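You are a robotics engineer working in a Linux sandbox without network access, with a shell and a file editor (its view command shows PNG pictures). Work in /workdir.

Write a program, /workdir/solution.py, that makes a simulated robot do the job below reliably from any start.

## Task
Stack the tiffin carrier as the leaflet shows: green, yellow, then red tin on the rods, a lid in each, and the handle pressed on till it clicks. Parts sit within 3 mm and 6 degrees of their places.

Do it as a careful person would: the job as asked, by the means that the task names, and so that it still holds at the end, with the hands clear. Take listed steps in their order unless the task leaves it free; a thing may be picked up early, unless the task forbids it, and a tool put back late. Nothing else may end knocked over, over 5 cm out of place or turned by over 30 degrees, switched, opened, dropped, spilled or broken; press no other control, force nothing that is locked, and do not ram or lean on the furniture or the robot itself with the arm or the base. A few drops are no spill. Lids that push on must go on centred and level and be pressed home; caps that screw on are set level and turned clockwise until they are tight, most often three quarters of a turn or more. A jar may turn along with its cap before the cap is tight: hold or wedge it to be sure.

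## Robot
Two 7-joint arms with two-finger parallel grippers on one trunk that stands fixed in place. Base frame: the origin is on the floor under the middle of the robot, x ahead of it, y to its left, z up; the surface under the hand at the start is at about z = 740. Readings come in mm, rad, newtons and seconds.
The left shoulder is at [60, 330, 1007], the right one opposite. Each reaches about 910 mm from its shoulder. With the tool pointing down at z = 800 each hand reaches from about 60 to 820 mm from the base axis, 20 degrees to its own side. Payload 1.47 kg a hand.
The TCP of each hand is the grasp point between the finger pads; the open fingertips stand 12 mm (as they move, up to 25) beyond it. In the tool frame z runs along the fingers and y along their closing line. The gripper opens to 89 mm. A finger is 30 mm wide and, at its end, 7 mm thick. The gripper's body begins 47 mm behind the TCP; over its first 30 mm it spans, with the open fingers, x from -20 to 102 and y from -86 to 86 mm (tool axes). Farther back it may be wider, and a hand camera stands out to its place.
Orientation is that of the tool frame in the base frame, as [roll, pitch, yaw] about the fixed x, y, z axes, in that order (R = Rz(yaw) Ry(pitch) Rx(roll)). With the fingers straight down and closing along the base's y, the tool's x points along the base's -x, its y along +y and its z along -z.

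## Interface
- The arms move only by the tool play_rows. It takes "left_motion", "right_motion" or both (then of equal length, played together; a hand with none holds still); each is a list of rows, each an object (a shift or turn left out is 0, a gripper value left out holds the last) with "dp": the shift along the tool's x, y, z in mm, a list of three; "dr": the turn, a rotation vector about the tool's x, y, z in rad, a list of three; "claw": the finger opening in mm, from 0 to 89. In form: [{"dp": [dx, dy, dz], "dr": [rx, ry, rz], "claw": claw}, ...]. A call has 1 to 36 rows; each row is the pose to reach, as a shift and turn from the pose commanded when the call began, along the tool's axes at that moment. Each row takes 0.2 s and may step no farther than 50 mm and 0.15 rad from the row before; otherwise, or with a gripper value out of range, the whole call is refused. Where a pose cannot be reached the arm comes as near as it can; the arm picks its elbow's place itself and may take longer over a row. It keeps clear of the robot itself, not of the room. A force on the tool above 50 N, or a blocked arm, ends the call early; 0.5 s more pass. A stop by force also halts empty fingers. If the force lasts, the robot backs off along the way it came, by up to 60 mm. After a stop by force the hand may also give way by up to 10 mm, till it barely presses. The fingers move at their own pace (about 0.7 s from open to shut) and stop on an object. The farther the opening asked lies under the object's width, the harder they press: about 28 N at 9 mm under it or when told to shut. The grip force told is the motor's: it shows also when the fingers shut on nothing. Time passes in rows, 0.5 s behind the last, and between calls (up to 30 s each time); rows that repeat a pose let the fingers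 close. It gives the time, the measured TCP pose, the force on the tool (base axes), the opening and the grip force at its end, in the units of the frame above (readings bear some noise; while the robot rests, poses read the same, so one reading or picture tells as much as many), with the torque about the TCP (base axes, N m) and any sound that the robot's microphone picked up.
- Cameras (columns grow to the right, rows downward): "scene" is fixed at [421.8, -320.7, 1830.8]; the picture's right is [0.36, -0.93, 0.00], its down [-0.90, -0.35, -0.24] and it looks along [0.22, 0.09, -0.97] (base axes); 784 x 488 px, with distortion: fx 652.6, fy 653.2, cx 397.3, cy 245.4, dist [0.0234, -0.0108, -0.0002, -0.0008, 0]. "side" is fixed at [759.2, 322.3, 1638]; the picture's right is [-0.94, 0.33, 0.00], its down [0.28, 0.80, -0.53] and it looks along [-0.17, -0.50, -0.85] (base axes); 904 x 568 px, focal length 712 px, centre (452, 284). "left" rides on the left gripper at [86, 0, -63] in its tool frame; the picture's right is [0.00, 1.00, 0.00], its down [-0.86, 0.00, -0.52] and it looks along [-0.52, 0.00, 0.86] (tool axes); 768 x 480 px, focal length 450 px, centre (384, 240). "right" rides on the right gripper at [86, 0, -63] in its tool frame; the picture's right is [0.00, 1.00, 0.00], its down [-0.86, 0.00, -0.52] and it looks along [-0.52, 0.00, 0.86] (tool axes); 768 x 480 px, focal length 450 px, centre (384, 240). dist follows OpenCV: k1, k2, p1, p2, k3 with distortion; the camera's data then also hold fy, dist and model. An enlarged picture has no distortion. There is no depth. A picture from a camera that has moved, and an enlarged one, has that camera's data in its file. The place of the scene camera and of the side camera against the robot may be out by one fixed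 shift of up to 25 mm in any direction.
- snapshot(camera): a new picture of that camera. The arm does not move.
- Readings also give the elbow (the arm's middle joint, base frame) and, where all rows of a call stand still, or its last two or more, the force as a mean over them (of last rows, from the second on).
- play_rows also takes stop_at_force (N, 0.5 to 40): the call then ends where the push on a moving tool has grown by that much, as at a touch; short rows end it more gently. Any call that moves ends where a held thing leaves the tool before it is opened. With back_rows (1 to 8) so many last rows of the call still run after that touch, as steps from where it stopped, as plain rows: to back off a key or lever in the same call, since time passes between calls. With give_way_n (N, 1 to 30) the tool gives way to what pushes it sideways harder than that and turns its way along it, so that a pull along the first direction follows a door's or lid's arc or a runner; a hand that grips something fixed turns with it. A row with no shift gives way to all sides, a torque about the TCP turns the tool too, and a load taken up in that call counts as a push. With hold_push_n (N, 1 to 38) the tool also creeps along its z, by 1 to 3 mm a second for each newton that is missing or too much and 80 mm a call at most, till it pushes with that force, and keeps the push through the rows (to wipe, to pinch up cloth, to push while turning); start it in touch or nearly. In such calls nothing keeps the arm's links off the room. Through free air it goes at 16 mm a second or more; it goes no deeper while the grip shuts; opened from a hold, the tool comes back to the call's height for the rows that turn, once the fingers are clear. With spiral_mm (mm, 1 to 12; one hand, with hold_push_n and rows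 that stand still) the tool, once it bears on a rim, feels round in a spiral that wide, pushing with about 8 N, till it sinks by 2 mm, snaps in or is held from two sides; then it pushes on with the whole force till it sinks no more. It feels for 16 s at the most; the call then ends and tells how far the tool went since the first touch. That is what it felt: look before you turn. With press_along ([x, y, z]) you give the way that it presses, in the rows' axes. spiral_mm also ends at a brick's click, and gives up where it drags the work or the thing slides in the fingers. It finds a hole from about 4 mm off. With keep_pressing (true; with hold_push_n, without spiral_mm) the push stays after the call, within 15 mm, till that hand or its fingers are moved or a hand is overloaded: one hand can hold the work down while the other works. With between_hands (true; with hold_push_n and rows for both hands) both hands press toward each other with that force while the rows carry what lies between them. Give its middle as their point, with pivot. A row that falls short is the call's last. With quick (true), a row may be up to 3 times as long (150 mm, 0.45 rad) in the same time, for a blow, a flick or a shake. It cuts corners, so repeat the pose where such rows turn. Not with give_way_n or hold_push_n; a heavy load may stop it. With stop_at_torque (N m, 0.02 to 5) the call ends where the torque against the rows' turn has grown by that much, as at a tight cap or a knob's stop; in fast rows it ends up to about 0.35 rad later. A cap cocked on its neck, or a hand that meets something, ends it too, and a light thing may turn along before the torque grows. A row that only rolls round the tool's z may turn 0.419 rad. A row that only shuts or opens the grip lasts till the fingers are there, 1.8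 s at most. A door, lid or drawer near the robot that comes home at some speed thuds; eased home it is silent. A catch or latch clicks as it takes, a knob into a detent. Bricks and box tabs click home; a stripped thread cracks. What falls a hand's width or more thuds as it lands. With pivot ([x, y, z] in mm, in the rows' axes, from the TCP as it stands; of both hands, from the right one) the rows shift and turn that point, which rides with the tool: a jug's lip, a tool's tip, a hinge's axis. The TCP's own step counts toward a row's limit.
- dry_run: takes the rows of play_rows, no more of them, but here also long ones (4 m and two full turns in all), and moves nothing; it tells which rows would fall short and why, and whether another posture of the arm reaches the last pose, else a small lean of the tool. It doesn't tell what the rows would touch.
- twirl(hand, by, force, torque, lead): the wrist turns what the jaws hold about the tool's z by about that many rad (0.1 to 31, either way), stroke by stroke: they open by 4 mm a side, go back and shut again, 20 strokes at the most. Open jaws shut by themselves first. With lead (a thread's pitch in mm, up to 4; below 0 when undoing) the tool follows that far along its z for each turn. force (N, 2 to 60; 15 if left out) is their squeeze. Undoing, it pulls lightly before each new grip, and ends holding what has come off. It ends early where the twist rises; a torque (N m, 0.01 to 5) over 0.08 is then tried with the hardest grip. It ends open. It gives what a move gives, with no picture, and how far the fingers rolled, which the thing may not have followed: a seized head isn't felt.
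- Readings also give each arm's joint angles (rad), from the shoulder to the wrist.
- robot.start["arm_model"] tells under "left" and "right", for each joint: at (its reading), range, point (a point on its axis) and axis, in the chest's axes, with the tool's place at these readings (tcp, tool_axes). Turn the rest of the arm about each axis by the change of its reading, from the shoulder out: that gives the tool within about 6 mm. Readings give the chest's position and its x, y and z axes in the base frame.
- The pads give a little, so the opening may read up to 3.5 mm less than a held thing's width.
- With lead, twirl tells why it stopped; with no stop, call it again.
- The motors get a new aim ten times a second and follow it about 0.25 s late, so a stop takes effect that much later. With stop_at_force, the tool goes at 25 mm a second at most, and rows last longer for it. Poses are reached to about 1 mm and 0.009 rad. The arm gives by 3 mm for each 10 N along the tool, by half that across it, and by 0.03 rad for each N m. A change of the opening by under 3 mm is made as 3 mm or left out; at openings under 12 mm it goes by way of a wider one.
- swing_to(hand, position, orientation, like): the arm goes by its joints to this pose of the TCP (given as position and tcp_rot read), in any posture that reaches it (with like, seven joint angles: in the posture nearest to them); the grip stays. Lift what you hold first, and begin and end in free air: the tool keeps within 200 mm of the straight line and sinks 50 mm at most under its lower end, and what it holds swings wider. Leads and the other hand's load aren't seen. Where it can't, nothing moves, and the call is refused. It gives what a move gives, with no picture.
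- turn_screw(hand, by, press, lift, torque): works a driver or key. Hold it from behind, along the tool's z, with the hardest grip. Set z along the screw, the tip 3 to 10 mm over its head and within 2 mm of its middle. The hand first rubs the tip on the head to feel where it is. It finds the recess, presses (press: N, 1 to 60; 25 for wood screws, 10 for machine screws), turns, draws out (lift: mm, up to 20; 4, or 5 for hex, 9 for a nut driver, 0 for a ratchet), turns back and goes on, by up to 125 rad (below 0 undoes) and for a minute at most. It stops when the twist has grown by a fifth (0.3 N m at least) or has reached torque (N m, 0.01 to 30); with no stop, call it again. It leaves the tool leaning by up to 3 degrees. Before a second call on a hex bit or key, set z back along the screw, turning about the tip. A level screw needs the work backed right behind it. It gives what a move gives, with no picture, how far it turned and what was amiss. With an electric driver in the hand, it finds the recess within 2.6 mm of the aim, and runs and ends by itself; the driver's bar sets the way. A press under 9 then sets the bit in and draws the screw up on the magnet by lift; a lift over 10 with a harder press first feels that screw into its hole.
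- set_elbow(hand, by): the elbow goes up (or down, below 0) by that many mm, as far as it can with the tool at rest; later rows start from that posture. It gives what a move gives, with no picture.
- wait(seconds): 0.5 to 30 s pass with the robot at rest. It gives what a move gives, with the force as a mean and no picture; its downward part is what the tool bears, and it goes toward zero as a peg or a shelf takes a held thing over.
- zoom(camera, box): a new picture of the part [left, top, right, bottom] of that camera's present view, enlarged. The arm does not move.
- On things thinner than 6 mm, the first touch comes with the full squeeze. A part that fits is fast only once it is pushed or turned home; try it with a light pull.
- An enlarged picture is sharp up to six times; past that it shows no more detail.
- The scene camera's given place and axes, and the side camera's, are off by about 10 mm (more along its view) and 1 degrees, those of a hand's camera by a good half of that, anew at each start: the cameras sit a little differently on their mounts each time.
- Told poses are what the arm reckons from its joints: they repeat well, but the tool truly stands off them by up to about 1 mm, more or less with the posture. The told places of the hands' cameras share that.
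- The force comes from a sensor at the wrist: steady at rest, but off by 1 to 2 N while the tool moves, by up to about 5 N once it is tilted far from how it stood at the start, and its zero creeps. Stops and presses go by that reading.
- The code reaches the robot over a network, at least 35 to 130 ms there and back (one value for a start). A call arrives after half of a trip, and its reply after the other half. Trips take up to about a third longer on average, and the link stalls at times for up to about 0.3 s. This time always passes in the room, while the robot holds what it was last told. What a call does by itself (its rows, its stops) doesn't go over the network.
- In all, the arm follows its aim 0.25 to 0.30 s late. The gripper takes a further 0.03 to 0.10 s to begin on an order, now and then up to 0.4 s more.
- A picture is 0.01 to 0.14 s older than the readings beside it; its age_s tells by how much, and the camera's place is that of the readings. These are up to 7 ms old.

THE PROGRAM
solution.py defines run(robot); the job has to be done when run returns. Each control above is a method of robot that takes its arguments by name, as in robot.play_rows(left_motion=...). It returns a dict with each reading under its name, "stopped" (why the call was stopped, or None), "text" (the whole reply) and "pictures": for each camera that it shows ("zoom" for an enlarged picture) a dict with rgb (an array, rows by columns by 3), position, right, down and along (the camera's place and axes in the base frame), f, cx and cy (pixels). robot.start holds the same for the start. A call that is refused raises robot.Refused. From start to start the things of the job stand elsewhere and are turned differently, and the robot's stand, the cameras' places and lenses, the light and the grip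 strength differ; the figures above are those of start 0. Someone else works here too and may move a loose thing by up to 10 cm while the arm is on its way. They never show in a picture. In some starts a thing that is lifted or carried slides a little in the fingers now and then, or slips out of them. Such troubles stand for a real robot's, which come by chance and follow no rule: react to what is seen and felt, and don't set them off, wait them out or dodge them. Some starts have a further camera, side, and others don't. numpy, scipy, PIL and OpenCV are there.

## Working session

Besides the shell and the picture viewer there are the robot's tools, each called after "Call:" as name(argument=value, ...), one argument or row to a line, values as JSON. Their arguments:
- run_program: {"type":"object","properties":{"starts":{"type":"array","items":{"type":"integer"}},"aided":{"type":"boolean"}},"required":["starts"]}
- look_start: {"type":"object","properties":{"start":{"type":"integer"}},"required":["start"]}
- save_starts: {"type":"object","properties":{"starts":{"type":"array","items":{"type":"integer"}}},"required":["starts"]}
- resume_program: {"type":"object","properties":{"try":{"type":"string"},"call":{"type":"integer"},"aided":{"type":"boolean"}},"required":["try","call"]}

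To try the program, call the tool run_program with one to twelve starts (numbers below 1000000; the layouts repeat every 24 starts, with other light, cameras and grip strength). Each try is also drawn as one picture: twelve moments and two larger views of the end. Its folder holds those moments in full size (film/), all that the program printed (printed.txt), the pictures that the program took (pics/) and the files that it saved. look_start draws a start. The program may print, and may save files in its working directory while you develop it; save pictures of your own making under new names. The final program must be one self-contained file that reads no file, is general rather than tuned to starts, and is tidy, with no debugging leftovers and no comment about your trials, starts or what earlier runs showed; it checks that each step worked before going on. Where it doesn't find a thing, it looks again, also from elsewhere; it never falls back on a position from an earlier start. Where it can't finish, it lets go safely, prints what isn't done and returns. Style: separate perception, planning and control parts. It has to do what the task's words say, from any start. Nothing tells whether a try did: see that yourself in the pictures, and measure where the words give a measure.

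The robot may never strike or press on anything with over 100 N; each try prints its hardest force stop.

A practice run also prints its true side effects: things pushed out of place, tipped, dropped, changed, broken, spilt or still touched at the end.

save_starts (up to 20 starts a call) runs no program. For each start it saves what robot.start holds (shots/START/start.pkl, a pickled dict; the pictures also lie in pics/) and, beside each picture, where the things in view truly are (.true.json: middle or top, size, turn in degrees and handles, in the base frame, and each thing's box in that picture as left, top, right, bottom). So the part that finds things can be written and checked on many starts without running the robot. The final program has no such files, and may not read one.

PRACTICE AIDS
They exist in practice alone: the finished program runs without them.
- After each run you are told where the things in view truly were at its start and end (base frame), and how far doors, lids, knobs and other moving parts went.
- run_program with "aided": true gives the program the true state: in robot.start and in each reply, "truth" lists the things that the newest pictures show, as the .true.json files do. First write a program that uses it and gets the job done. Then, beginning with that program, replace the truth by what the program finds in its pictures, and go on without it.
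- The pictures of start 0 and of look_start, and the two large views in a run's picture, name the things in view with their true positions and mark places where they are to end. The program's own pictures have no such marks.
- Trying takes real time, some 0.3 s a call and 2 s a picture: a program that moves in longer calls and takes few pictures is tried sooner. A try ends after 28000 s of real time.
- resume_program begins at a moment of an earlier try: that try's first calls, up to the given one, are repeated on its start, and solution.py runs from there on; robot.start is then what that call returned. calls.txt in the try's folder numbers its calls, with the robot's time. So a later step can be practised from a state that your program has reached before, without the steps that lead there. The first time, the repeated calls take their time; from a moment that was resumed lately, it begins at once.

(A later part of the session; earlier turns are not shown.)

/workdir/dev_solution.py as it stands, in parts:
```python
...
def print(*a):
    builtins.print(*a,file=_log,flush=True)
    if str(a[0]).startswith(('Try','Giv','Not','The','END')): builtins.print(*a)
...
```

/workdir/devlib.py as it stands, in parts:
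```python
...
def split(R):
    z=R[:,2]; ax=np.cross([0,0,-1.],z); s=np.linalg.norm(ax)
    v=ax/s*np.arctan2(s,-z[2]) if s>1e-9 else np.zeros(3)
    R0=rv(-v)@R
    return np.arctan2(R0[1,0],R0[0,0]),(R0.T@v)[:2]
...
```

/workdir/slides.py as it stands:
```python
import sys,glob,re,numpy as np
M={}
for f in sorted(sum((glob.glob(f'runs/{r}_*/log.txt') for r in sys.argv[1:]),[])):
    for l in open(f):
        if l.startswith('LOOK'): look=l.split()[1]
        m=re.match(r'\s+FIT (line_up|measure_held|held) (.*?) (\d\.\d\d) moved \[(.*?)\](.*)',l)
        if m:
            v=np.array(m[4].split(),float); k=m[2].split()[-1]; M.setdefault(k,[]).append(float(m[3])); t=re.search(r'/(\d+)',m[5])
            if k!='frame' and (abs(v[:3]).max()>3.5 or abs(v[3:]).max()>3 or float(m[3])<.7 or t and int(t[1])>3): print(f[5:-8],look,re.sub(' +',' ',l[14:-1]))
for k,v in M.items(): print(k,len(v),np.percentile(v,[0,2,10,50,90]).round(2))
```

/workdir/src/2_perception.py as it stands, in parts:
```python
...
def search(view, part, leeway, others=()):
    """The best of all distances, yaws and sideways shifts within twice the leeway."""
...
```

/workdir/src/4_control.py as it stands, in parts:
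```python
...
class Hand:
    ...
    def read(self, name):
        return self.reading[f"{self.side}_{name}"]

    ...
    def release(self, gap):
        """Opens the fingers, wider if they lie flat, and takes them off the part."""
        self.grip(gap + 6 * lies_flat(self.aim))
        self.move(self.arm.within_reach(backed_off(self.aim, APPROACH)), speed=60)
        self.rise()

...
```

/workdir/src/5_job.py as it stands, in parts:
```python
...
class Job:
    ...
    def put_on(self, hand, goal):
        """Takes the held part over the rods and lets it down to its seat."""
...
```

View /workdir/runs/021_start24/film.png

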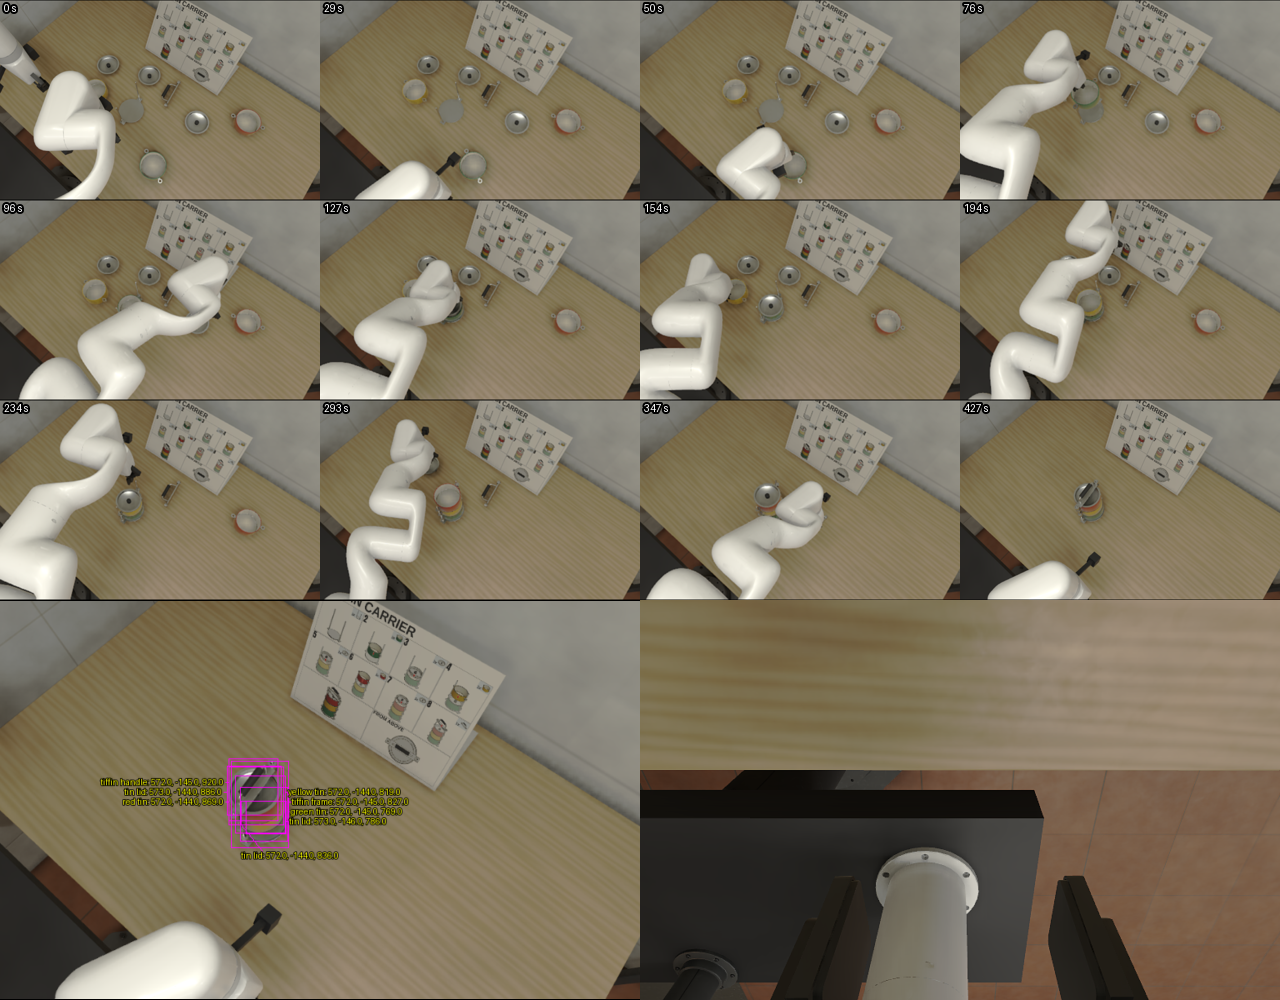

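```bash
cd /workdir && cat > solution.py <<'E'
def run(robot):
    s=robot.start
    print({k:v for k,v in s.items() if k.startswith('right') or k=='stopped'})
    robot.snapshot(camera='right'); robot.snapshot(camera='scene')
    q=robot.play_rows(right_motion=[{'claw':22}])
    print(q['text'])
    robot.snapshot(camera='right')
E
cat runs/021_start27/calls.txt | awk '{printf "%s:%.1f%s ", $1, $2-p, ($4=="snapshot"?"S":""); p=$2; if (NR%20==0) print ""}'
```

```text
1:4.2 2:4.2 3:1.0 4:4.6 5:4.6 6:0.1S 7:4.4 8:0.1S 9:5.2 10:3.6 11:0.1S 12:4.8 13:0.1S 14:3.0 15:0.0S 16:5.3 17:2.0 18:0.1S 19:1.3 20:4.0 
21:1.2 22:1.6 23:5.7 24:2.0 25:2.2 26:0.1S 27:1.4 28:5.9 29:0.0S 30:1.5 31:8.3 32:1.4 33:1.7 34:1.9 35:3.6 36:0.1S 37:2.8 38:0.1S 39:4.5 40:2.2 
41:0.1S 42:1.2 43:4.6 44:1.2 45:1.7 46:2.6 47:2.0 48:1.9 49:2.4 50:0.1S 51:1.4 52:7.9 53:0.1S 54:1.4 55:3.8 56:1.0 57:1.6 58:2.0 59:2.4 60:0.0S 
61:2.8 62:0.1S 63:4.2 64:2.0 65:0.0S 66:1.4 67:4.0 68:1.0 69:1.7 70:4.2 71:1.9 72:2.2 73:0.1S 74:1.5 75:5.8 76:0.0S 77:1.6 78:7.7 79:1.0 80:1.6 
81:1.6 82:3.8 83:0.1S 84:4.6 85:4.2 86:0.1S 87:6.5 88:5.4 89:2.3 90:0.1S 91:1.3 92:4.6 93:1.2 94:1.7 95:3.0 96:1.6 97:2.0 98:2.2 99:0.0S 100:1.4 
101:7.8 102:0.0S 103:1.4 104:3.8 105:1.0 106:1.6 107:1.5 108:3.4 109:0.1S 110:3.6 111:0.1S 112:3.1 113:2.2 114:0.1S 115:1.3 116:4.0 117:1.0 118:1.7 119:4.8 120:2.0 
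121:2.1 122:0.1S 123:1.6 124:5.8 125:0.0S 126:1.6 127:6.8 128:0.9 129:1.6 130:1.4 131:3.8 132:0.1S 133:4.7 134:1.0 135:3.6 136:0.0S 137:3.3 138:2.2 139:0.1S 140:1.4 
141:4.5 142:1.2 143:1.7 144:3.4 145:1.2 146:5.1 147:1.0 148:1.6 149:2.2 150:3.2 151:4.4 152:0.1S 153:3.6 154:0.1S 155:3.4 156:2.2 157:0.1S 158:1.3 159:4.3 160:1.0 
161:1.7 162:2.7 163:2.0 164:2.2 165:0.1S 166:1.5 167:4.6 168:0.0S 169:1.6 170:3.8 171:1.0 172:1.6 173:1.1 174:1.8 175:0.1S 176:2.9 177:0.1S 178:4.1 179:1.2 180:0.1S 
181:1.3 182:4.4 183:1.2 184:7.6 185:1.4 186:0.1S 187:1.4 188:4.6 189:0.1S 190:1.5 191:3.8 192:0.7 193:1.4 194:1.8 195:0.1S 196:2.0 197:0.1S 198:9.6 199:1.1 200:5.2 
201:2.0 202:0.0S 203:1.3 204:4.0 205:1.2 206:2.6 207:4.4 208:1.8 209:5.2 210:1.4 211:5.1 212:1.0 213:1.5 214:2.0 215:4.6 216:1.1 217:4.4 218:0.0S 219:3.4 220:0.1S 
221:9.0 222:2.0 223:0.1S 224:1.3 225:4.0 226:1.0 227:1.7 228:6.9 229:2.0 230:2.2 231:0.1S 232:1.5 233:2.0 234:0.1S 235:1.5 236:4.2 237:1.4 238:1.6 239:3.4 240:0.0S 
241:2.8 242:3.5 243:2.2 244:5.0 245:2.4 246:0.0S 247:4.8 
```

Call:
resume_program(
  try="021_start24",
  call=124,
  aided=true,
)

```text
start 24: the program ran to its end; ended at 281 s after 4 calls; force stops 1, the hardest at 78 N; side effects: none; picture: runs/022_start24/film.png
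truly, at the start (base frame, mm): tiffin frame middle [567.0, -147.0, 827.0], turned 6.0 degrees; green tin middle [442.0, -379.0, 764.0], turned 65.0 degrees; tin lid middle [669.0, 89.0, 748.0], turned -75.0 degrees; yellow tin middle [529.0, 29.0, 764.0], turned 85.0 degrees; tin lid middle [701.0, -405.0, 748.0], turned -1.0 degrees; red tin middle [830.0, -571.0, 764.0], turned 104.0 degrees; tin lid middle [747.0, -100.0, 748.0], turned -110.0 degrees; tiffin handle middle [739.0, -223.0, 750.0], turned -169.0 degrees
truly, at the end (base frame, mm): tiffin frame middle [571.0, -145.0, 827.0], turned 7.0 degrees; green tin middle [572.0, -146.0, 769.0], turned 7.0 degrees; tin lid middle [669.0, 89.0, 748.0], turned -75.0 degrees; yellow tin middle [572.0, -144.0, 819.0], turned 7.0 degrees; tin lid middle [572.0, -147.0, 786.0], turned 33.0 degrees; red tin middle [572.0, -145.0, 869.0], turned -173.0 degrees; tin lid middle [572.0, -144.0, 836.0], turned -119.0 degrees; tiffin handle middle [739.0, -223.0, 750.0], turned -169.0 degrees; leaflet middle [955.0, -189.0, 873.0], turned -88.0 degrees
{'stopped': None, 'right_position': [586.7, -190.9, 901.2], 'right_tcp_rot': [3.118, -0.351, 0.422], 'right_ft_force': [0.2, -0.5, 3.6], 'right_ft_torque': [-0.12, 0.2, 0.01], 'right_finger_gap': 6.0, 'right_grip_force': 27.6, 'right_joint angles': [0.106, 0.131, 0.145, 2.215, 0.04, 0.449, -0.204], 'right_elbow': [147.9, -313.0, 1290.9], "right joints allow a turn about the tool's z of": [3.316, -2.967]}
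clock: 280.5
left_position: [299.9, 369.8, 1019.4]
left_tcp_rot: [3.138, -0.005, -0.003]
left_ft_force: [0.6, -0.6, -0.1]
left_mean force: [0.52, -0.55, -0.16]
left_ft_torque: [0.08, 0.07, -0.02]
left_finger_gap: 60.0
left_grip_force: 0.0
left_joint angles: [-0.204, -0.845, 0.026, 2.566, 0.024, 1.415, -0.195]
left_elbow: [-120.0, 291.1, 1241.0]
right_position: [586.6, -190.9, 901.1]
right_tcp_rot: [3.118, -0.351, 0.422]
right_ft_force: [0.0, 0.3, 0.3]
right_mean force: [0.22, 0.22, 0.49]
right_ft_torque: [-0.05, 0.02, -0.01]
right_finger_gap: 22.0
right_grip_force: 0.1
right_joint angles: [0.106, 0.129, 0.145, 2.217, 0.042, 0.447, -0.204]
right_elbow: [147.9, -313.0, 1290.9]
right joints allow a turn about the tool's z of: [3.316, -2.967]
chest position: [-0.0, 0.0, 1007.1]
chest axes: [[1.0, 0.0, 0.0], [0.0, 1.0, 0.0], [0.0, 0.0, 1.0]]
stops so far: 1, the hardest at 78 N
```

```bash
cd /workdir && cat > solution.py <<'E'
def run(robot):
    s=robot.start
    print({k:v for k,v in s.items() if k.startswith('right') or k=='stopped'})
    print(s['text'][-400:])
    q=robot.snapshot(camera='right')
    print([(t['name'],t['centre'],t['tilt']) for t in q['truth']])
    q=robot.play_rows(right_motion=[{'claw':32}])
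    print('\n'.join(l for l in q['text'].split('\n') if not l.startswith(('left','chest'))))
    robot.snapshot(camera='right')
E
```

```text
(no output)
```

Call:
resume_program(
  try="021_start24",
  call=56,
  aided=true,
)

```text
start 24: the program ran to its end; ended at 134 s after 3 calls; force stops 0; side effects: none; picture: runs/023_start24/film.png
truly, at the start (base frame, mm): tiffin frame middle [567.0, -147.0, 827.0], turned 6.0 degrees; green tin middle [442.0, -379.0, 764.0], turned 65.0 degrees; tin lid middle [669.0, 89.0, 748.0], turned -75.0 degrees; yellow tin middle [529.0, 29.0, 764.0], turned 85.0 degrees; tin lid middle [701.0, -405.0, 748.0], turned -1.0 degrees; red tin middle [830.0, -571.0, 764.0], turned 104.0 degrees; tin lid middle [747.0, -100.0, 748.0], turned -110.0 degrees; tiffin handle middle [739.0, -223.0, 750.0], turned -169.0 degrees
truly, at the end (base frame, mm): tiffin frame middle [567.0, -147.0, 827.0], turned 7.0 degrees; green tin middle [568.0, -147.0, 769.0], turned 7.0 degrees; tin lid middle [669.0, 89.0, 748.0], turned -75.0 degrees; yellow tin middle [529.0, 29.0, 764.0], turned 85.0 degrees; tin lid middle [568.0, -147.0, 786.0], turned 35.0 degrees; red tin middle [830.0, -571.0, 764.0], turned 104.0 degrees; tin lid middle [747.0, -100.0, 748.0], turned -110.0 degrees; tiffin handle middle [739.0, -223.0, 750.0], turned -169.0 degrees; leaflet middle [955.0, -189.0, 873.0], turned -88.0 degrees
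{'stopped': None, 'right_position': [567.6, -147.0, 806.3], 'right_tcp_rot': [3.141, -0.005, 0.639], 'right_ft_force': [-1.6, -0.3, 5.5], 'right_ft_torque': [-0.12, 0.09, -0.01], 'right_finger_gap': 18.0, 'right_grip_force': 28.1, 'right_joint angles': [0.323, 0.44, 0.024, 1.951, -0.012, 0.747, -0.284], 'right_elbow': [222.9, -274.0, 1249.9], "right joints allow a turn about the tool's z of": [4.014, -3.316]}
9]
right_ft_force: [-1.6, -0.3, 5.5]
right_ft_torque: [-0.12, 0.09, -0.01]
right_finger_gap: 18.0
right_grip_force: 28.1
right_joint angles: [0.323, 0.44, 0.024, 1.951, -0.012, 0.747, -0.284]
right_elbow: [222.9, -274.0, 1249.9]
right joints allow a turn about the tool's z of: [4.014, -3.316]
chest position: [-0.1, 0.0, 1007.1]
chest axes: [[1.0, 0.0, 0.0001], [0.0, 1.0, 0.0], [-0.0001, 0.0, 1.0]]
[('tiffin frame', [567.0, -147.0, 827.0], 0), ('green tin', [568.0, -147.0, 769.0], 0), ('tin lid', [669.0, 89.0, 748.0], 0), ('yellow tin', [529.0, 29.0, 764.0], 0), ('tin lid', [568.0, -147.0, 786.0], 0), ('red tin', [830.0, -571.0, 764.0], 0), ('tin lid', [747.0, -100.0, 748.0], 0), ('tiffin handle', [739.0, -223.0, 750.0], 96), ('leaflet', [955.0, -189.0, 873.0], 0)]
clock: 133.9
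right_position: [567.5, -147.1, 806.2]
right_tcp_rot: [3.141, -0.005, 0.639]
right_ft_force: [-0.1, 0.3, -0.1]
right_mean force: [-0.1, 0.2, 0.25]
right_ft_torque: [-0.04, -0.01, 0.0]
right_finger_gap: 31.6
right_grip_force: 0.1
right_joint angles: [0.323, 0.438, 0.024, 1.951, -0.012, 0.747, -0.284]
right_elbow: [222.9, -274.0, 1249.9]
right joints allow a turn about the tool's z of: [4.014, -3.316]
```

Call:
resume_program(
  try="021_start27",
  call=191,
  aided=true,
)

```text
start 27: the program ran to its end; ended at 428 s after 3 calls; force stops 0; side effects: tin lid is still touched; picture: runs/024_start27/film.png
truly, at the start (base frame, mm): tiffin frame middle [711.0, -39.0, 827.0], turned -99.0 degrees; green tin middle [499.0, -120.0, 764.0], turned -35.0 degrees; tin lid middle [682.0, 325.0, 748.0], turned 40.0 degrees; yellow tin middle [521.0, 49.0, 764.0], turned 3.0 degrees; tin lid middle [767.0, -235.0, 748.0], turned 134.0 degrees; red tin middle [650.0, -391.0, 764.0], turned -14.0 degrees; tin lid middle [709.0, 131.0, 748.0], turned 27.0 degrees; tiffin handle middle [834.0, 10.0, 764.0], turned -111.0 degrees
truly, at the end (base frame, mm): tiffin frame middle [713.0, -40.0, 827.0], turned -98.0 degrees; green tin middle [713.0, -39.0, 769.0], turned 82.0 degrees; tin lid middle [713.0, -41.0, 886.0], turned -43.0 degrees; yellow tin middle [713.0, -40.0, 819.0], turned 83.0 degrees; tin lid middle [712.0, -39.0, 786.0], turned -169.0 degrees; red tin middle [713.0, -40.0, 869.0], turned 83.0 degrees; tin lid middle [713.0, -41.0, 836.0], turned -11.0 degrees; tiffin handle middle [834.0, 10.0, 764.0], turned -111.0 degrees; leaflet middle [993.0, -3.0, 873.0], turned -89.0 degrees
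{'stopped': None, 'right_position': [717.2, -39.2, 908.5], 'right_tcp_rot': [-3.14, -0.194, 0.379], 'right_ft_force': [-0.3, -0.5, 4.0], 'right_ft_torque': [-0.1, 0.17, 0.03], 'right_finger_gap': 18.0, 'right_grip_force': 28.0, 'right_joint angles': [0.459, 0.806, -0.07, 1.091, 0.051, 1.054, 0.016], 'right_elbow': [284.2, -223.2, 1172.0], "right joints allow a turn about the tool's z of": [3.316, -3.316]}
.379]
right_ft_force: [-0.3, -0.5, 4.0]
right_ft_torque: [-0.1, 0.17, 0.03]
right_finger_gap: 18.0
right_grip_force: 28.0
right_joint angles: [0.459, 0.806, -0.07, 1.091, 0.051, 1.054, 0.016]
right_elbow: [284.2, -223.2, 1172.0]
right joints allow a turn about the tool's z of: [3.316, -3.316]
chest position: [-0.1, 0.0, 1007.1]
chest axes: [[1.0, 0.0, 0.0001], [0.0, 1.0, 0.0], [-0.0001, 0.0, 1.0]]
[('tiffin frame', [713.0, -40.0, 827.0], 0), ('green tin', [713.0, -39.0, 769.0], 0), ('tin lid', [713.0, -40.0, 886.0], 0), ('yellow tin', [713.0, -40.0, 819.0], 0), ('tin lid', [712.0, -39.0, 786.0], 0), ('red tin', [714.0, -41.0, 869.0], 0), ('tin lid', [713.0, -41.0, 836.0], 0), ('tiffin handle', [834.0, 10.0, 764.0], 0), ('leaflet', [993.0, -3.0, 873.0], 0)]
clock: 428.1
right_position: [717.0, -39.2, 908.7]
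right_tcp_rot: [-3.14, -0.192, 0.377]
right_ft_force: [0.4, -0.3, -0.1]
right_mean force: [0.48, 0.02, 0.77]
right_ft_torque: [0.07, 0.04, 0.02]
right_finger_gap: 31.5
right_grip_force: 0.0
right_joint angles: [0.459, 0.806, -0.068, 1.091, 0.051, 1.054, 0.017]
right_elbow: [284.2, -223.9, 1172.0]
right joints allow a turn about the tool's z of: [3.316, -3.316]
```

```bash
cd /workdir && cat > solution.py <<'E'
def run(robot):
    s=robot.start
    print({k:v for k,v in s.items() if k.startswith('right') or k=='stopped'})
E
```

```text
(no output)
```

Call:
resume_program(
  try="021_start24",
  call=57,
)

```text
start 24: the program ran to its end; ended at 134 s after 0 calls; force stops 1, the hardest at 78 N; side effects: none; picture: runs/025_start24/film.png
truly, at the start (base frame, mm): tiffin frame middle [567.0, -147.0, 827.0], turned 6.0 degrees; green tin middle [442.0, -379.0, 764.0], turned 65.0 degrees; tin lid middle [669.0, 89.0, 748.0], turned -75.0 degrees; yellow tin middle [529.0, 29.0, 764.0], turned 85.0 degrees; tin lid middle [701.0, -405.0, 748.0], turned -1.0 degrees; red tin middle [830.0, -571.0, 764.0], turned 104.0 degrees; tin lid middle [747.0, -100.0, 748.0], turned -110.0 degrees; tiffin handle middle [739.0, -223.0, 750.0], turned -169.0 degrees
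truly, at the end (base frame, mm): tiffin frame middle [571.0, -145.0, 827.0], turned 7.0 degrees; green tin middle [572.0, -146.0, 769.0], turned 7.0 degrees; tin lid middle [669.0, 89.0, 748.0], turned -75.0 degrees; yellow tin middle [529.0, 29.0, 764.0], turned 85.0 degrees; tin lid middle [572.0, -147.0, 786.0], turned 34.0 degrees; red tin middle [830.0, -571.0, 764.0], turned 104.0 degrees; tin lid middle [747.0, -100.0, 748.0], turned -110.0 degrees; tiffin handle middle [739.0, -223.0, 750.0], turned -169.0 degrees; leaflet middle [955.0, -189.0, 873.0], turned -88.0 degrees
{'stopped': 'stopped in row 1 (right hand): the force on the tool passed its limit at 78 N (the readings are from after the stop); the commanded pose is now the measured one', 'right_position': [567.0, -147.4, 805.9], 'right_tcp_rot': [-3.14, -0.002, 0.639], 'right_ft_force': [0.0, 0.4, 0.4], 'right_mean force': [-3.16, -1.1, 9.72], 'right_ft_torque': [-0.06, -0.02, 0.0], 'right_finger_gap': 31.6, 'right_grip_force': 0.0, 'right_joint angles': [0.323, 0.438, 0.024, 1.953, -0.012, 0.749, -0.284], 'right_elbow': [223.2, -273.9, 1250.0], "right joints allow a turn about the tool's z of": [4.014, -3.316]}
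```

```bash
cd /workdir && grep -h "passed its limit" runs/0*/log.txt | grep -v "^Trying" | cut -c1-100,150-260 | head -30; grep -c "put_on.release.grip" runs/01[6-9]*/log.txt | awk -F: '{s+=$2} END {print s}'; grep -h -B1 "put_on.release.grip" runs/019*/log.txt | cut -c1-110 | grep -A1 "gap 1[78]" | head -60
```

```text
   557.0 r empty_hands.set_down.move    [426.8, 92.0, 946.9] F [0.5, -0.2, -1.6] gap 15.6 q [0.5,0.3nd): the force on the tool passed its limit at 50 N (the readings are from after the stop); the commanded pose 
   190.0 r put_on.feel._play            [554.8, -190.3, 806.3] F [0.1, -0.4, 0.5] gap 17.6 q [0.4,0.and): the force on the tool passed its limit at 50 N (the readings are from after the stop); the commanded pose
174
```

```bash
cd /workdir && grep -h -B1 "put_on.release.grip" runs/018*/log.txt | cut -c1-105 | grep -A1 "feel.*gap 1[78]" | grep -v "^--" | head -50; cat runs/021_start24/calls.txt | sed -n 57p; ls runs/025_start24; cat lg.sh
```

```text
   126.3 r put_on.feel                  [564.6, -34.7, 806.8] F [-0.6, -0.4, 7.4] gap 18.0 q [0.4,0.6,0.1
   128.0 r put_on.release.grip          [564.5, -34.9, 806.3] F [0.1, 0.3, 0.2] gap 31.7 q [0.4,0.6,0.1,1
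   266.9 r put_on.feel                  [567.3, -35.3, 856.4] F [-0.5, 0.0, 5.4] gap 17.6 q [0.3,0.5,0.3,
   268.4 r put_on.release.grip          [567.3, -35.3, 856.4] F [0.2, 0.4, 0.2] gap 31.7 q [0.3,0.5,0.3,1
   393.8 r put_on.feel                  [567.9, -34.5, 906.4] F [-1.6, -0.6, 5.8] gap 18.0 q [0.3,0.5,0.2
   395.2 r put_on.release.grip          [567.9, -34.6, 906.5] F [-0.1, 0.3, -0.2] gap 31.7 q [0.3,0.5,0.2
   120.9 r put_on.feel                  [578.3, -72.7, 805.9] F [-1.3, 0.9, 5.4] gap 18.0 q [0.3,0.6,0.1,
   122.9 r put_on.release.grip          [578.1, -73.0, 805.8] F [-0.4, 0.2, -0.4] gap 31.7 q [0.3,0.6,0.1
   252.5 r put_on.feel                  [580.0, -73.4, 856.5] F [-2.0, -0.6, 4.8] gap 17.6 q [0.3,0.5,0.1
   253.9 r put_on.release.grip          [579.9, -73.5, 856.6] F [-0.6, 0.2, -0.1] gap 31.7 q [0.3,0.5,0.1
   375.3 r put_on.feel                  [580.3, -72.9, 906.5] F [-2.1, -0.2, 5.7] gap 17.6 q [0.4,0.4,0.1
   376.7 r put_on.release.grip          [580.3, -72.9, 906.6] F [-0.4, 0.7, 0.0] gap 31.7 q [0.4,0.4,0.1,
   126.6 r put_on.feel                  [527.6, -87.2, 806.6] F [-2.4, -0.9, 6.9] gap 17.9 q [0.4,0.4,0.1
   128.1 r put_on.release.grip          [527.6, -87.2, 806.6] F [-0.2, 0.1, 0.1] gap 31.7 q [0.4,0.4,0.1,
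   268.4 r put_on.feel                  [526.5, -86.9, 856.4] F [-1.6, -0.8, 5.0] gap 17.6 q [0.5,0.3,-0.
   269.8 r put_on.release.grip          [526.5, -87.0, 856.4] F [-0.2, 0.0, -0.2] gap 31.7 q [0.5,0.3,-0.
   392.7 r put_on.feel                  [526.5, -85.5, 906.5] F [-2.5, -0.4, 6.4] gap 17.9 q [0.2,0.3,0.3
   394.1 r put_on.release.grip          [526.4, -85.5, 906.5] F [-0.3, -0.1, -0.1] gap 31.7 q [0.2,0.3,0.
   135.2 r put_on.feel                  [601.9, -45.6, 806.7] F [-2.0, -1.3, 6.7] gap 18.0 q [0.4,0.6,0.1
   136.7 r put_on.release.grip          [601.8, -45.7, 806.8] F [0.1, -0.1, -0.2] gap 31.6 q [0.4,0.6,0.1
   281.3 r put_on.feel                  [600.7, -47.5, 857.0] F [-0.8, -1.1, 6.6] gap 17.6 q [0.0,0.6,0.6
   282.9 r put_on.release.grip          [600.5, -47.6, 856.8] F [0.1, 0.0, -0.4] gap 31.6 q [0.0,0.6,0.6,
   477.6 r put_on.feel                  [600.1, -46.9, 906.8] F [-1.2, -1.3, 5.5] gap 18.0 q [0.3,0.5,0.3
   479.1 r put_on.release.grip          [600.0, -47.0, 906.9] F [0.3, -0.5, -0.4] gap 31.6 q [0.3,0.5,0.3
   126.9 r put_on.feel                  [536.1, -32.7, 806.9] F [-2.0, -1.1, 6.6] gap 17.6 q [0.3,0.5,0.2
   128.3 r put_on.release.grip          [536.1, -32.7, 806.9] F [-0.3, 0.2, 0.0] gap 31.5 q [0.3,0.5,0.2,
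   219.3 r put_on.feel                  [539.4, -30.4, 859.4] F [-1.9, -0.8, 5.7] gap 18.1 q [-0.1,0.4,0.
   220.7 r put_on.release.grip          [539.3, -30.3, 859.3] F [-0.4, 0.3, 0.4] gap 31.5 q [-0.1,0.4,0.7
   350.4 r put_on.feel                  [534.6, -31.6, 907.1] F [-1.8, -1.2, 6.3] gap 17.6 q [0.2,0.4,0.4
   351.9 r put_on.release.grip          [534.5, -31.7, 907.2] F [0.1, -0.2, 0.2] gap 31.5 q [0.2,0.4,0.4,
   136.5 r put_on.feel                  [639.5, -103.7, 807.9] F [-1.4, -0.8, 5.6] gap 17.8 q [0.4,0.7,-0
   137.8 r put_on.release.grip          [639.5, -103.7, 807.9] F [0.2, -0.1, -0.5] gap 31.4 q [0.4,0.7,-0
   229.5 r put_on.feel                  [642.0, -105.4, 860.4] F [0.7, -1.0, 3.8] gap 18.1 q [0.8,0.5,-0.
   231.1 r put_on.release.grip          [641.9, -105.4, 860.4] F [0.5, 0.1, -0.1] gap 31.4 q [0.8,0.5,-0.
   355.2 r put_on.feel                  [640.7, -105.0, 906.9] F [-1.6, -1.1, 5.1] gap 18.1 q [0.3,0.6,0.
   356.6 r put_on.release.grip          [640.6, -105.0, 906.9] F [0.1, -0.4, -0.1] gap 31.4 q [0.3,0.6,0.
   151.8 r put_on.feel                  [577.4, 0.7, 807.9] F [-0.6, -1.0, 5.4] gap 17.9 q [0.2,0.6,0.4,1
   153.3 r put_on.release.grip          [577.4, 0.7, 808.0] F [0.7, 0.2, 0.1] gap 31.5 q [0.2,0.6,0.4,1.7
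   283.4 r put_on.feel                  [575.6, 1.4, 865.0] F [-0.3, 0.5, 3.8] gap 17.7 q [-0.2,0.6,0.8,1
   284.9 r put_on.release.grip          [575.4, 1.3, 864.9] F [0.5, 0.3, 0.2] gap 31.5 q [-0.2,0.6,0.8,1.
   408.6 r put_on.feel                  [574.3, -0.8, 906.6] F [-1.3, -0.6, 5.6] gap 17.9 q [0.1,0.6,0.6,
   410.0 r put_on.release.grip          [574.3, -0.9, 906.7] F [0.1, 0.4, 0.1] gap 31.5 q [0.1,0.6,0.6,1.
   171.1 r put_on.feel                  [713.5, -33.4, 809.3] F [-1.4, -1.3, 5.5] gap 17.9 q [0.1,1.0,0.5
   172.9 r put_on.release.grip          [713.4, -33.5, 809.4] F [0.1, -0.4, -0.1] gap 31.7 q [0.1,1.0,0.5
   379.4 r put_on.feel                  [711.4, -33.5, 859.0] F [-1.4, -0.8, 4.8] gap 17.9 q [0.1,0.9,0.5
   380.9 r put_on.release.grip          [711.3, -33.5, 858.9] F [0.0, -0.2, 0.0] gap 31.7 q [0.1,0.9,0.5,
   479.0 r put_on.feel                  [708.2, -37.5, 910.4] F [-0.2, -0.4, 3.6] gap 17.9 q [0.1,0.6,0.4
   480.1 r put_on.release.grip          [708.2, -37.4, 909.2] F [-0.2, -0.5, 3.1] gap 31.7 q [0.1,0.6,0.4
   156.0 r put_on.feel                  [664.2, -182.6, 806.5] F [-0.1, -0.3, 5.5] gap 17.9 q [0.2,0.7,0.
   157.5 r put_on.release.grip          [664.2, -182.6, 806.5] F [0.2, -0.2, 0.2] gap 31.7 q [0.2,0.7,0.1
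57 133.8 s play_rows
calls.txt
film
film.png
printed.txt
solution.py
#!/bin/bash
# lg.sh RUN PATTERN BEFORE AFTER [max matches]; X = extra lines to drop
grep -m ${5:-1} -B$3 -A$4 -E "$2" /workdir/runs/$1/log.txt | grep -vE "${X:-^$}" | sed 's/  */ /g; s/vs truth/T/; s/stopped in row [0-9]* ([a-z ]*)://; s/; the commanded pose is now the measured one//; s/, /,/g' | if [ -z "$Q" ]; then sed 's/ q \[[^]]*\]//'; else cat; fi | cut -c1-${W:-170}
```

```bash
cd /workdir && cat > solution.py <<'E'
def run(robot):
    def go(rows,**k):
        q=robot.play_rows(right_motion=rows,**k)
        print(q['clock'],q['right_position'],q['right_ft_force'],q.get('right_mean force'),q['right_finger_gap'],(q['stopped'] or '')[30:90])
    go([{'claw':32}])
    for i in range(14):
        go([{'claw':0}])
        go([{'dp':[0,0,-3]},{'dp':[0,0,-6]}])
        go([{'dp':[0,0,1.5*k]} for k in range(1,7)],stop_at_force=12)
        go([{'claw':32}])
E
```

```text
(no output)
```

Call:
resume_program(
  try="021_start24",
  call=56,
)

```text
start 24: the program ran to its end; ended at 209 s after 57 calls; force stops 5, the hardest at 78 N; side effects: none; picture: runs/026_start24/film.png
truly, at the start (base frame, mm): tiffin frame middle [567.0, -147.0, 827.0], turned 6.0 degrees; green tin middle [442.0, -379.0, 764.0], turned 65.0 degrees; tin lid middle [669.0, 89.0, 748.0], turned -75.0 degrees; yellow tin middle [529.0, 29.0, 764.0], turned 85.0 degrees; tin lid middle [701.0, -405.0, 748.0], turned -1.0 degrees; red tin middle [830.0, -571.0, 764.0], turned 104.0 degrees; tin lid middle [747.0, -100.0, 748.0], turned -110.0 degrees; tiffin handle middle [739.0, -223.0, 750.0], turned -169.0 degrees
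truly, at the end (base frame, mm): tiffin frame middle [576.0, -144.0, 827.0], turned 4.0 degrees; green tin middle [575.0, -143.0, 769.0], turned 4.0 degrees; tin lid middle [669.0, 89.0, 748.0], turned -75.0 degrees; yellow tin middle [529.0, 29.0, 764.0], turned 85.0 degrees; tin lid middle [574.0, -143.0, 786.0], turned 33.0 degrees; red tin middle [830.0, -571.0, 764.0], turned 104.0 degrees; tin lid middle [747.0, -100.0, 748.0], turned -110.0 degrees; tiffin handle middle [739.0, -223.0, 750.0], turned -169.0 degrees; leaflet middle [955.0, -189.0, 873.0], turned -88.0 degrees
] [-23.8, -37.8, 141.6] [0.04, -0.04, 1.2] 17.6  the force on the tool passed its limit at 58 N (the reading
163.7 [568.9, -146.4, 812.2] [0.0, 0.1, -0.4] None 18.0 
165.5 [568.9, -146.2, 805.8] [-0.5, 0.2, 4.8] None 18.0 
166.9 [568.7, -146.3, 805.7] [0.1, 0.2, 0.3] [0.1, 0.2, 0.67] 31.6 
167.9 [568.9, -146.3, 806.2] [0.5, 0.0, 1.2] [0.28, 0.13, 0.79] 18.0 
169.0 [568.2, -146.2, 809.1] [0.2, 0.3, -0.5] None 18.0 
170.8 [569.7, -145.9, 806.4] [-3.1, -0.7, 9.8] None 18.0 
172.2 [569.5, -145.9, 806.4] [0.3, 0.2, 0.2] [0.17, 0.15, 0.36] 31.6 
173.4 [569.6, -145.9, 806.5] [0.4, 0.3, 0.4] [0.24, 0.21, 0.33] 18.0 
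174.4 [568.2, -145.9, 806.4] [0.3, 0.0, 0.6] None 18.0 
176.3 [568.4, -146.1, 806.4] [0.0, 0.0, 0.7] None 18.0  the force on the tool changed by as much as was asked; the 
177.5 [568.4, -146.1, 806.3] [0.1, 0.0, 0.1] [0.02, 0.07, 0.31] 31.6 
178.7 [568.4, -146.0, 806.4] [-0.1, 0.3, 0.4] [0.0, 0.15, 0.25] 18.0 
179.8 [568.0, -146.3, 811.9] [0.2, 0.1, -0.4] None 18.0 
181.6 [569.0, -145.8, 806.3] [-0.3, 0.2, 4.7] None 18.0 
183.0 [569.0, -145.8, 806.3] [0.0, 0.1, 0.2] [-0.02, 0.05, 0.35] 31.6 
184.2 [569.0, -145.7, 806.4] [0.1, 0.2, 0.3] [0.0, 0.17, 0.31] 18.0 
185.2 [567.6, -146.6, 809.2] [0.0, 0.3, -0.5] None 18.0 
187.1 [569.4, -145.9, 806.3] [-2.9, -0.6, 10.0] None 18.0 
188.5 [569.4, -145.9, 806.4] [0.0, 0.1, 0.0] [0.1, 0.15, 0.16] 31.6 
189.5 [569.4, -145.8, 806.4] [0.1, 0.1, 0.1] [0.13, 0.12, 0.13] 18.0 
190.5 [568.3, -146.6, 806.1] [0.0, 0.2, 0.8] None 18.0 
192.4 [569.1, -146.4, 806.4] [0.1, 0.4, 0.8] None 18.0  the force on the tool changed by as much as was asked; the 
193.6 [567.7, -146.4, 806.3] [0.3, 0.3, 0.1] [0.09, 0.22, 0.39] 31.6 
194.6 [567.7, -146.3, 806.3] [0.2, 0.4, 0.2] [0.16, 0.33, 0.2] 18.0 
195.6 [568.1, -145.9, 811.5] [0.0, 0.1, -0.6] None 18.0 
197.4 [569.0, -145.3, 806.0] [0.7, 1.1, 4.7] None 18.0 
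198.9 [568.7, -145.4, 805.9] [0.1, 0.3, 0.2] [0.06, 0.26, 0.64] 31.6 
199.9 [568.6, -145.5, 806.0] [-0.1, 0.2, 0.7] [0.05, 0.29, 0.68] 18.0 
200.9 [568.0, -145.7, 809.0] [0.0, 0.2, -0.4] None 18.0 
202.7 [568.8, -145.8, 806.0] [-3.0, -0.8, 9.9] None 18.0 
204.3 [568.5, -146.0, 806.0] [-0.2, 0.0, 0.1] [0.0, 0.23, 0.63] 31.6 
205.5 [568.6, -146.2, 806.1] [0.3, -0.2, 0.8] [0.0, -0.12, 0.97] 18.0 
206.5 [568.1, -146.4, 805.9] [0.3, 0.4, 0.1] None 18.0 
208.0 [568.6, -146.5, 806.3] [1.2, 0.3, 0.2] None 18.0  the force on the tool passed its limit at 50 N (the reading
209.0 [568.5, -146.6, 806.2] [0.1, 0.2, 0.3] [0.22, 0.14, 0.46] 31.6
```

```bash
cd /workdir && head -24 runs/026_start24/printed.txt; cat > solution.py <<'E'
def run(robot):
    st={}
    def go(rows,show=False,**k):
        q=robot.play_rows(right_motion=rows,**k); st['q']=q
        if show or 'limit' in (q['stopped'] or ''): print(q['clock'],q['right_position'],q['right_ft_force'],q.get('right_mean force'),q['right_finger_gap'],(q['stopped'] or '')[50:80])
    go([{'dp':[0,0,-1.5]}],True)
    go([{'claw':32}],True)
    for i in range(25):
        go([{'dp':[0,0,st['q']['right_position'][2]-808.5]}]); go([{'dp':[0,0,st['q']['right_position'][2]-808.5]}])
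        go([{'claw':0}],i<3)
        go([{'dp':[0,0,-3]},{'dp':[0,0,-6]}],i<3)
        go([{'dp':[0,0,1.5*k]} for k in range(1,7)],i<3,stop_at_force=12)
        go([{'claw':32}],i<3)
E
```

```text
133.8 [566.6, -147.3, 806.0] [0.0, 0.4, 0.4] [-3.16, -1.1, 9.72] 31.6  the force on the tool passed its limit at 78 N (the reading
135.0 [566.8, -147.3, 806.4] [-0.1, 0.0, 1.1] [-0.08, 0.04, 1.04] 18.0 
136.0 [567.0, -146.8, 811.8] [-0.2, 0.2, -0.5] None 18.0 
137.8 [567.4, -146.6, 805.8] [-0.7, 0.2, 5.2] None 18.0 
139.8 [566.9, -146.6, 805.8] [-0.2, 0.2, 0.1] [-0.17, 0.16, 0.62] 31.6 
141.2 [566.8, -146.9, 806.5] [-4.5, -2.1, 1.9] [-0.07, 0.05, 0.33] 18.0 
142.3 [567.0, -147.3, 808.8] [-0.1, 0.2, -0.4] None 18.0 
144.4 [567.5, -146.4, 806.0] [-0.3, -0.1, 0.5] None 18.0  the force on the tool changed by as much as was asked; the 
145.4 [567.0, -147.0, 805.9] [-0.1, 0.2, 0.0] [-0.07, 0.35, 0.48] 31.6 
146.5 [567.1, -146.9, 806.1] [0.0, 0.1, 0.4] [0.0, 0.15, 0.22] 18.0 
147.1 [566.9, -146.6, 806.1] [0.1, 0.6, 0.2] None 18.0  the force on the tool passed its limit at 50 N (the reading
149.0 [567.6, -147.1, 806.2] [0.1, 0.5, 0.5] None 18.0  the force on the tool changed by as much as was asked; the 
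150.0 [567.5, -147.1, 806.0] [-0.1, 0.1, 0.0] [-0.05, 0.17, 0.22] 31.6 
151.1 [567.4, -147.2, 806.1] [-0.1, 0.2, 0.3] [-1.53, -0.35, 3.9] 18.0  the force on the tool passed its limit at 50 N (the reading
152.2 [567.0, -147.3, 812.6] [-0.1, -0.1, -0.4] None 18.0 
154.0 [568.2, -146.9, 805.8] [-1.5, -0.6, 5.2] None 18.0 
155.8 [567.8, -147.0, 805.6] [-0.1, 0.2, 0.2] [-0.01, 0.19, 0.64] 31.6 
157.0 [567.6, -146.7, 806.1] [-0.4, 0.1, 1.0] [0.28, -0.03, 0.93] 18.0 
158.0 [567.6, -146.9, 808.8] [0.0, 0.3, -0.5] None 18.0 
159.8 [568.3, -146.6, 806.0] [-3.3, -0.7, 9.9] None 18.0 
161.2 [568.3, -146.5, 806.0] [0.1, 0.1, 0.1] [-0.05, 0.14, 0.35] 31.6 
162.7 [568.7, -147.2, 807.0] [-23.8, -37.8, 141.6] [0.04, -0.04, 1.2] 17.6  the force on the tool passed its limit at 58 N (the reading
163.7 [568.9, -146.4, 812.2] [0.0, 0.1, -0.4] None 18.0 
165.5 [568.9, -146.2, 805.8] [-0.5, 0.2, 4.8] None 18.0 
```

Call:
resume_program(
  try="021_start24",
  call=56,
)

```text
start 24: the program ran to its end; ended at 310 s after 152 calls; force stops 0; side effects: none; picture: runs/027_start24/film.png
truly, at the start (base frame, mm): tiffin frame middle [567.0, -147.0, 827.0], turned 6.0 degrees; green tin middle [442.0, -379.0, 764.0], turned 65.0 degrees; tin lid middle [669.0, 89.0, 748.0], turned -75.0 degrees; yellow tin middle [529.0, 29.0, 764.0], turned 85.0 degrees; tin lid middle [701.0, -405.0, 748.0], turned -1.0 degrees; red tin middle [830.0, -571.0, 764.0], turned 104.0 degrees; tin lid middle [747.0, -100.0, 748.0], turned -110.0 degrees; tiffin handle middle [739.0, -223.0, 750.0], turned -169.0 degrees
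truly, at the end (base frame, mm): tiffin frame middle [573.0, -144.0, 827.0], turned 5.0 degrees; green tin middle [574.0, -143.0, 769.0], turned 5.0 degrees; tin lid middle [669.0, 89.0, 748.0], turned -75.0 degrees; yellow tin middle [529.0, 29.0, 764.0], turned 85.0 degrees; tin lid middle [575.0, -142.0, 786.0], turned 41.0 degrees; red tin middle [830.0, -571.0, 764.0], turned 104.0 degrees; tin lid middle [747.0, -100.0, 748.0], turned -110.0 degrees; tiffin handle middle [739.0, -223.0, 750.0], turned -169.0 degrees; leaflet middle [955.0, -189.0, 873.0], turned -88.0 degrees
133.1 [567.6, -147.0, 806.3] [-0.1, 0.7, 3.3] None 18.0 
134.6 [568.0, -147.1, 806.2] [-0.2, 0.3, 0.1] [-0.22, 0.22, 0.11] 31.6 
137.3 [567.7, -147.1, 808.7] [0.0, 0.1, 0.0] [-0.11, 0.09, -0.03] 18.0 
138.3 [567.3, -147.1, 814.5] [-0.1, 0.2, -0.5] None 18.0 
140.1 [568.3, -147.2, 808.8] [-2.2, -0.6, 5.8] None 18.0 
141.6 [568.2, -147.2, 808.7] [-0.3, 0.2, 0.1] [-0.26, 0.23, 0.24] 31.6 
144.4 [567.7, -147.1, 807.4] [-0.1, 0.0, 0.0] [-0.04, 0.13, 0.02] 18.0 
145.4 [567.5, -147.2, 813.4] [0.0, 0.2, -0.7] None 18.0 
147.2 [568.3, -146.7, 806.7] [-0.2, 0.5, 3.1] None 18.0 
148.2 [567.9, -147.1, 805.9] [-0.3, 1.0, 2.5] [-0.38, 0.75, 2.59] 31.6 
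151.3 [567.4, -147.4, 809.6] [-0.1, 0.2, 0.1] [-0.09, 0.11, 0.04] 18.0 
152.3 [568.1, -146.8, 815.5] [0.0, 0.1, -0.6] None 18.0 
154.1 [568.1, -146.9, 809.6] [-1.0, 0.1, 4.8] None 18.0 
155.6 [568.0, -146.9, 809.6] [-0.1, 0.2, 0.0] [-0.16, 0.12, 0.18] 31.6
```

```bash
cd /workdir && cat > t_touch.py <<'E'
import glob,re,numpy as np
R=[]
for f in glob.glob('runs/01[789]*/log.txt')+glob.glob('runs/020*/log.txt'):
    L=open(f).read().split('\n')
    for i,l in enumerate(L):
        if 'FIT pick lid' in l and 'pick.move' in L[i+1] and 'pick.feel' in L[i+2]:
            z=[float(re.search(r'\[([^]]*)\]',L[i+k]).group(1).split(',')[2]) for k in (1,2,3)]
            R.append((z[0]-27-z[1],z[2]-z[1],z[1],'TOUCH' in L[i+2]))
R=np.array(R); print(len(R)); print(np.percentile(R[:,0],[0,2,10,50,90,98,100]),np.percentile(R[:,1],[0,10,50,90,100]),np.percentile(R[:,2],[0,2,10,50,90,100]),R[:,3].mean())
E
python t_touch.py; python slides.py 017 018 019 2>&1 | tail -25
```

```text
017_start0 008_line_up  green tin 0.95 moved [-0.2 -0. -7.1 0.3 -0. -0.2] vs truth [-0.6 -0.2 -3.9] yaw -0.9 tilt 0.6/1
017_start0 009_line_up  green tin 0.94 moved [ 0.1 0.1 -7.1 0.3 -0.1 -0.1] vs truth [-0.1 -0.1 -3.5] yaw -0.4 tilt 0.7/1
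017_start3 021_line_up  yellow tin 0.89 moved [ 0. -0.5 -4.4 -0.2 -0.2 0.2] vs truth [-1.1 -0.2 -0.4] yaw 0.1 tilt 0.6/0
017_start3 022_line_up  yellow tin 0.89 moved [ 0.3 -0.5 -4.6 -0.3 -0.3 0.1] vs truth [-0.1 0.2 -0.1] yaw 0.6 tilt 0.4/0
017_start3 037_line_up  red tin 0.92 moved [-0.7 -0.1 -6.6 0.1 0.3 -0.3] vs truth [-1. 0.5 0.5] yaw -1.0 tilt 1.7/2
017_start3 038_line_up  red tin 0.89 moved [-0.8 0.3 -7. 0.3 0.4 -0.3] vs truth [-0.9 0. -0.6] yaw -0.5 tilt 1.5/1
017_start8 043_line_up  lid 0.86 moved [-0.2 -0.1 -6.8 0.1 -0.5 -0. ] vs truth [-0.3 0.3 0.2] yaw 0.0 tilt 1.0/0
018_start10 018_line_up  yellow tin 0.92 moved [ 0.1 0.1 -6.6 -0.2 -0.5 0.6] vs truth [-0.6 -0. -1.5] yaw 0.5 tilt 0.7/1
018_start10 019_line_up  yellow tin 0.92 moved [-0. -0.2 -6.9 -0.3 -0.4 0.6] vs truth [-0.8 0.4 -1.3] yaw 0.2 tilt 0.4/1
018_start17 023_line_up  yellow tin 0.93 moved [ 0. 0.7 -4.3 0.2 0.1 0.2] vs truth [-0.3 0.7 1.3] yaw 0.1 tilt 0.8/1
018_start17 024_line_up  yellow tin 0.94 moved [ 0. 1. -4.1 0.3 0.1 0.2] vs truth [0. 1. 0.7] yaw 0.1 tilt 0.8/1
018_start17 058_line_up  handle 0.60 moved [ -3.3 -9.8 -15.8 -2. 2.1 -0.3] vs truth [-0.8 -0.3 1.8] yaw -0.3 tilt 2.7/17
018_start21 030_line_up  lid 0.88 moved [ 0.3 1.2 -4.3 1. -0.2 0.1] vs truth [ 0.1 0.2 -0.3] yaw 0.0 tilt 1.9/1
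018_start21 031_line_up  lid 0.87 moved [ 0.7 0.9 -4.3 1. -0.3 0. ] vs truth [0.1 0.1 0.1] yaw 0.0 tilt 0.7/0
018_start21 052_line_up  handle 0.88 moved [-0.3 -0.4 -7. 0. 0.2 -0.1] vs truth [ 0.5 -0.8 0.1] yaw -0.1 tilt 0.3/0
018_start21 053_line_up  handle 0.86 moved [-0.2 -0.3 -7. 0.1 0.1 -0.2] vs truth [0.3 0.1 0.2] yaw -0.1 tilt 0.4/0
018_start7 031_line_up  red tin 0.95 moved [ 0. -0.4 -7.4 -0.1 -0.3 0.3] vs truth [-1.2 0.6 -0.4] yaw -0.0 tilt 0.7/1
018_start7 032_line_up  red tin 0.96 moved [ 0.3 -0.6 -7.2 -0. -0.2 0.2] vs truth [-0.5 0.7 -0.2] yaw -0.1 tilt 0.3/0
tin 170 [0.85 0.87 0.89 0.92 0.94]
frame 397 [0.   0.62 0.66 0.83 0.88]
lid 158 [0.77 0.8  0.82 0.86 0.9 ]
handle 69 [0.6  0.79 0.82 0.84 0.87]Traceback (most recent call last):
  File "/workdir/t_touch.py", line 7, in <module>
    z=[float(re.search(r'\[([^]]*)\]',L[i+k]).group(1).split(',')[2]) for k in (1,2,3)]
             ^^^^^^^^^^^^^^^^^^^^^^^^^^^^^^^^^^^^^^
AttributeError: 'NoneType' object has no attribute 'group'
```

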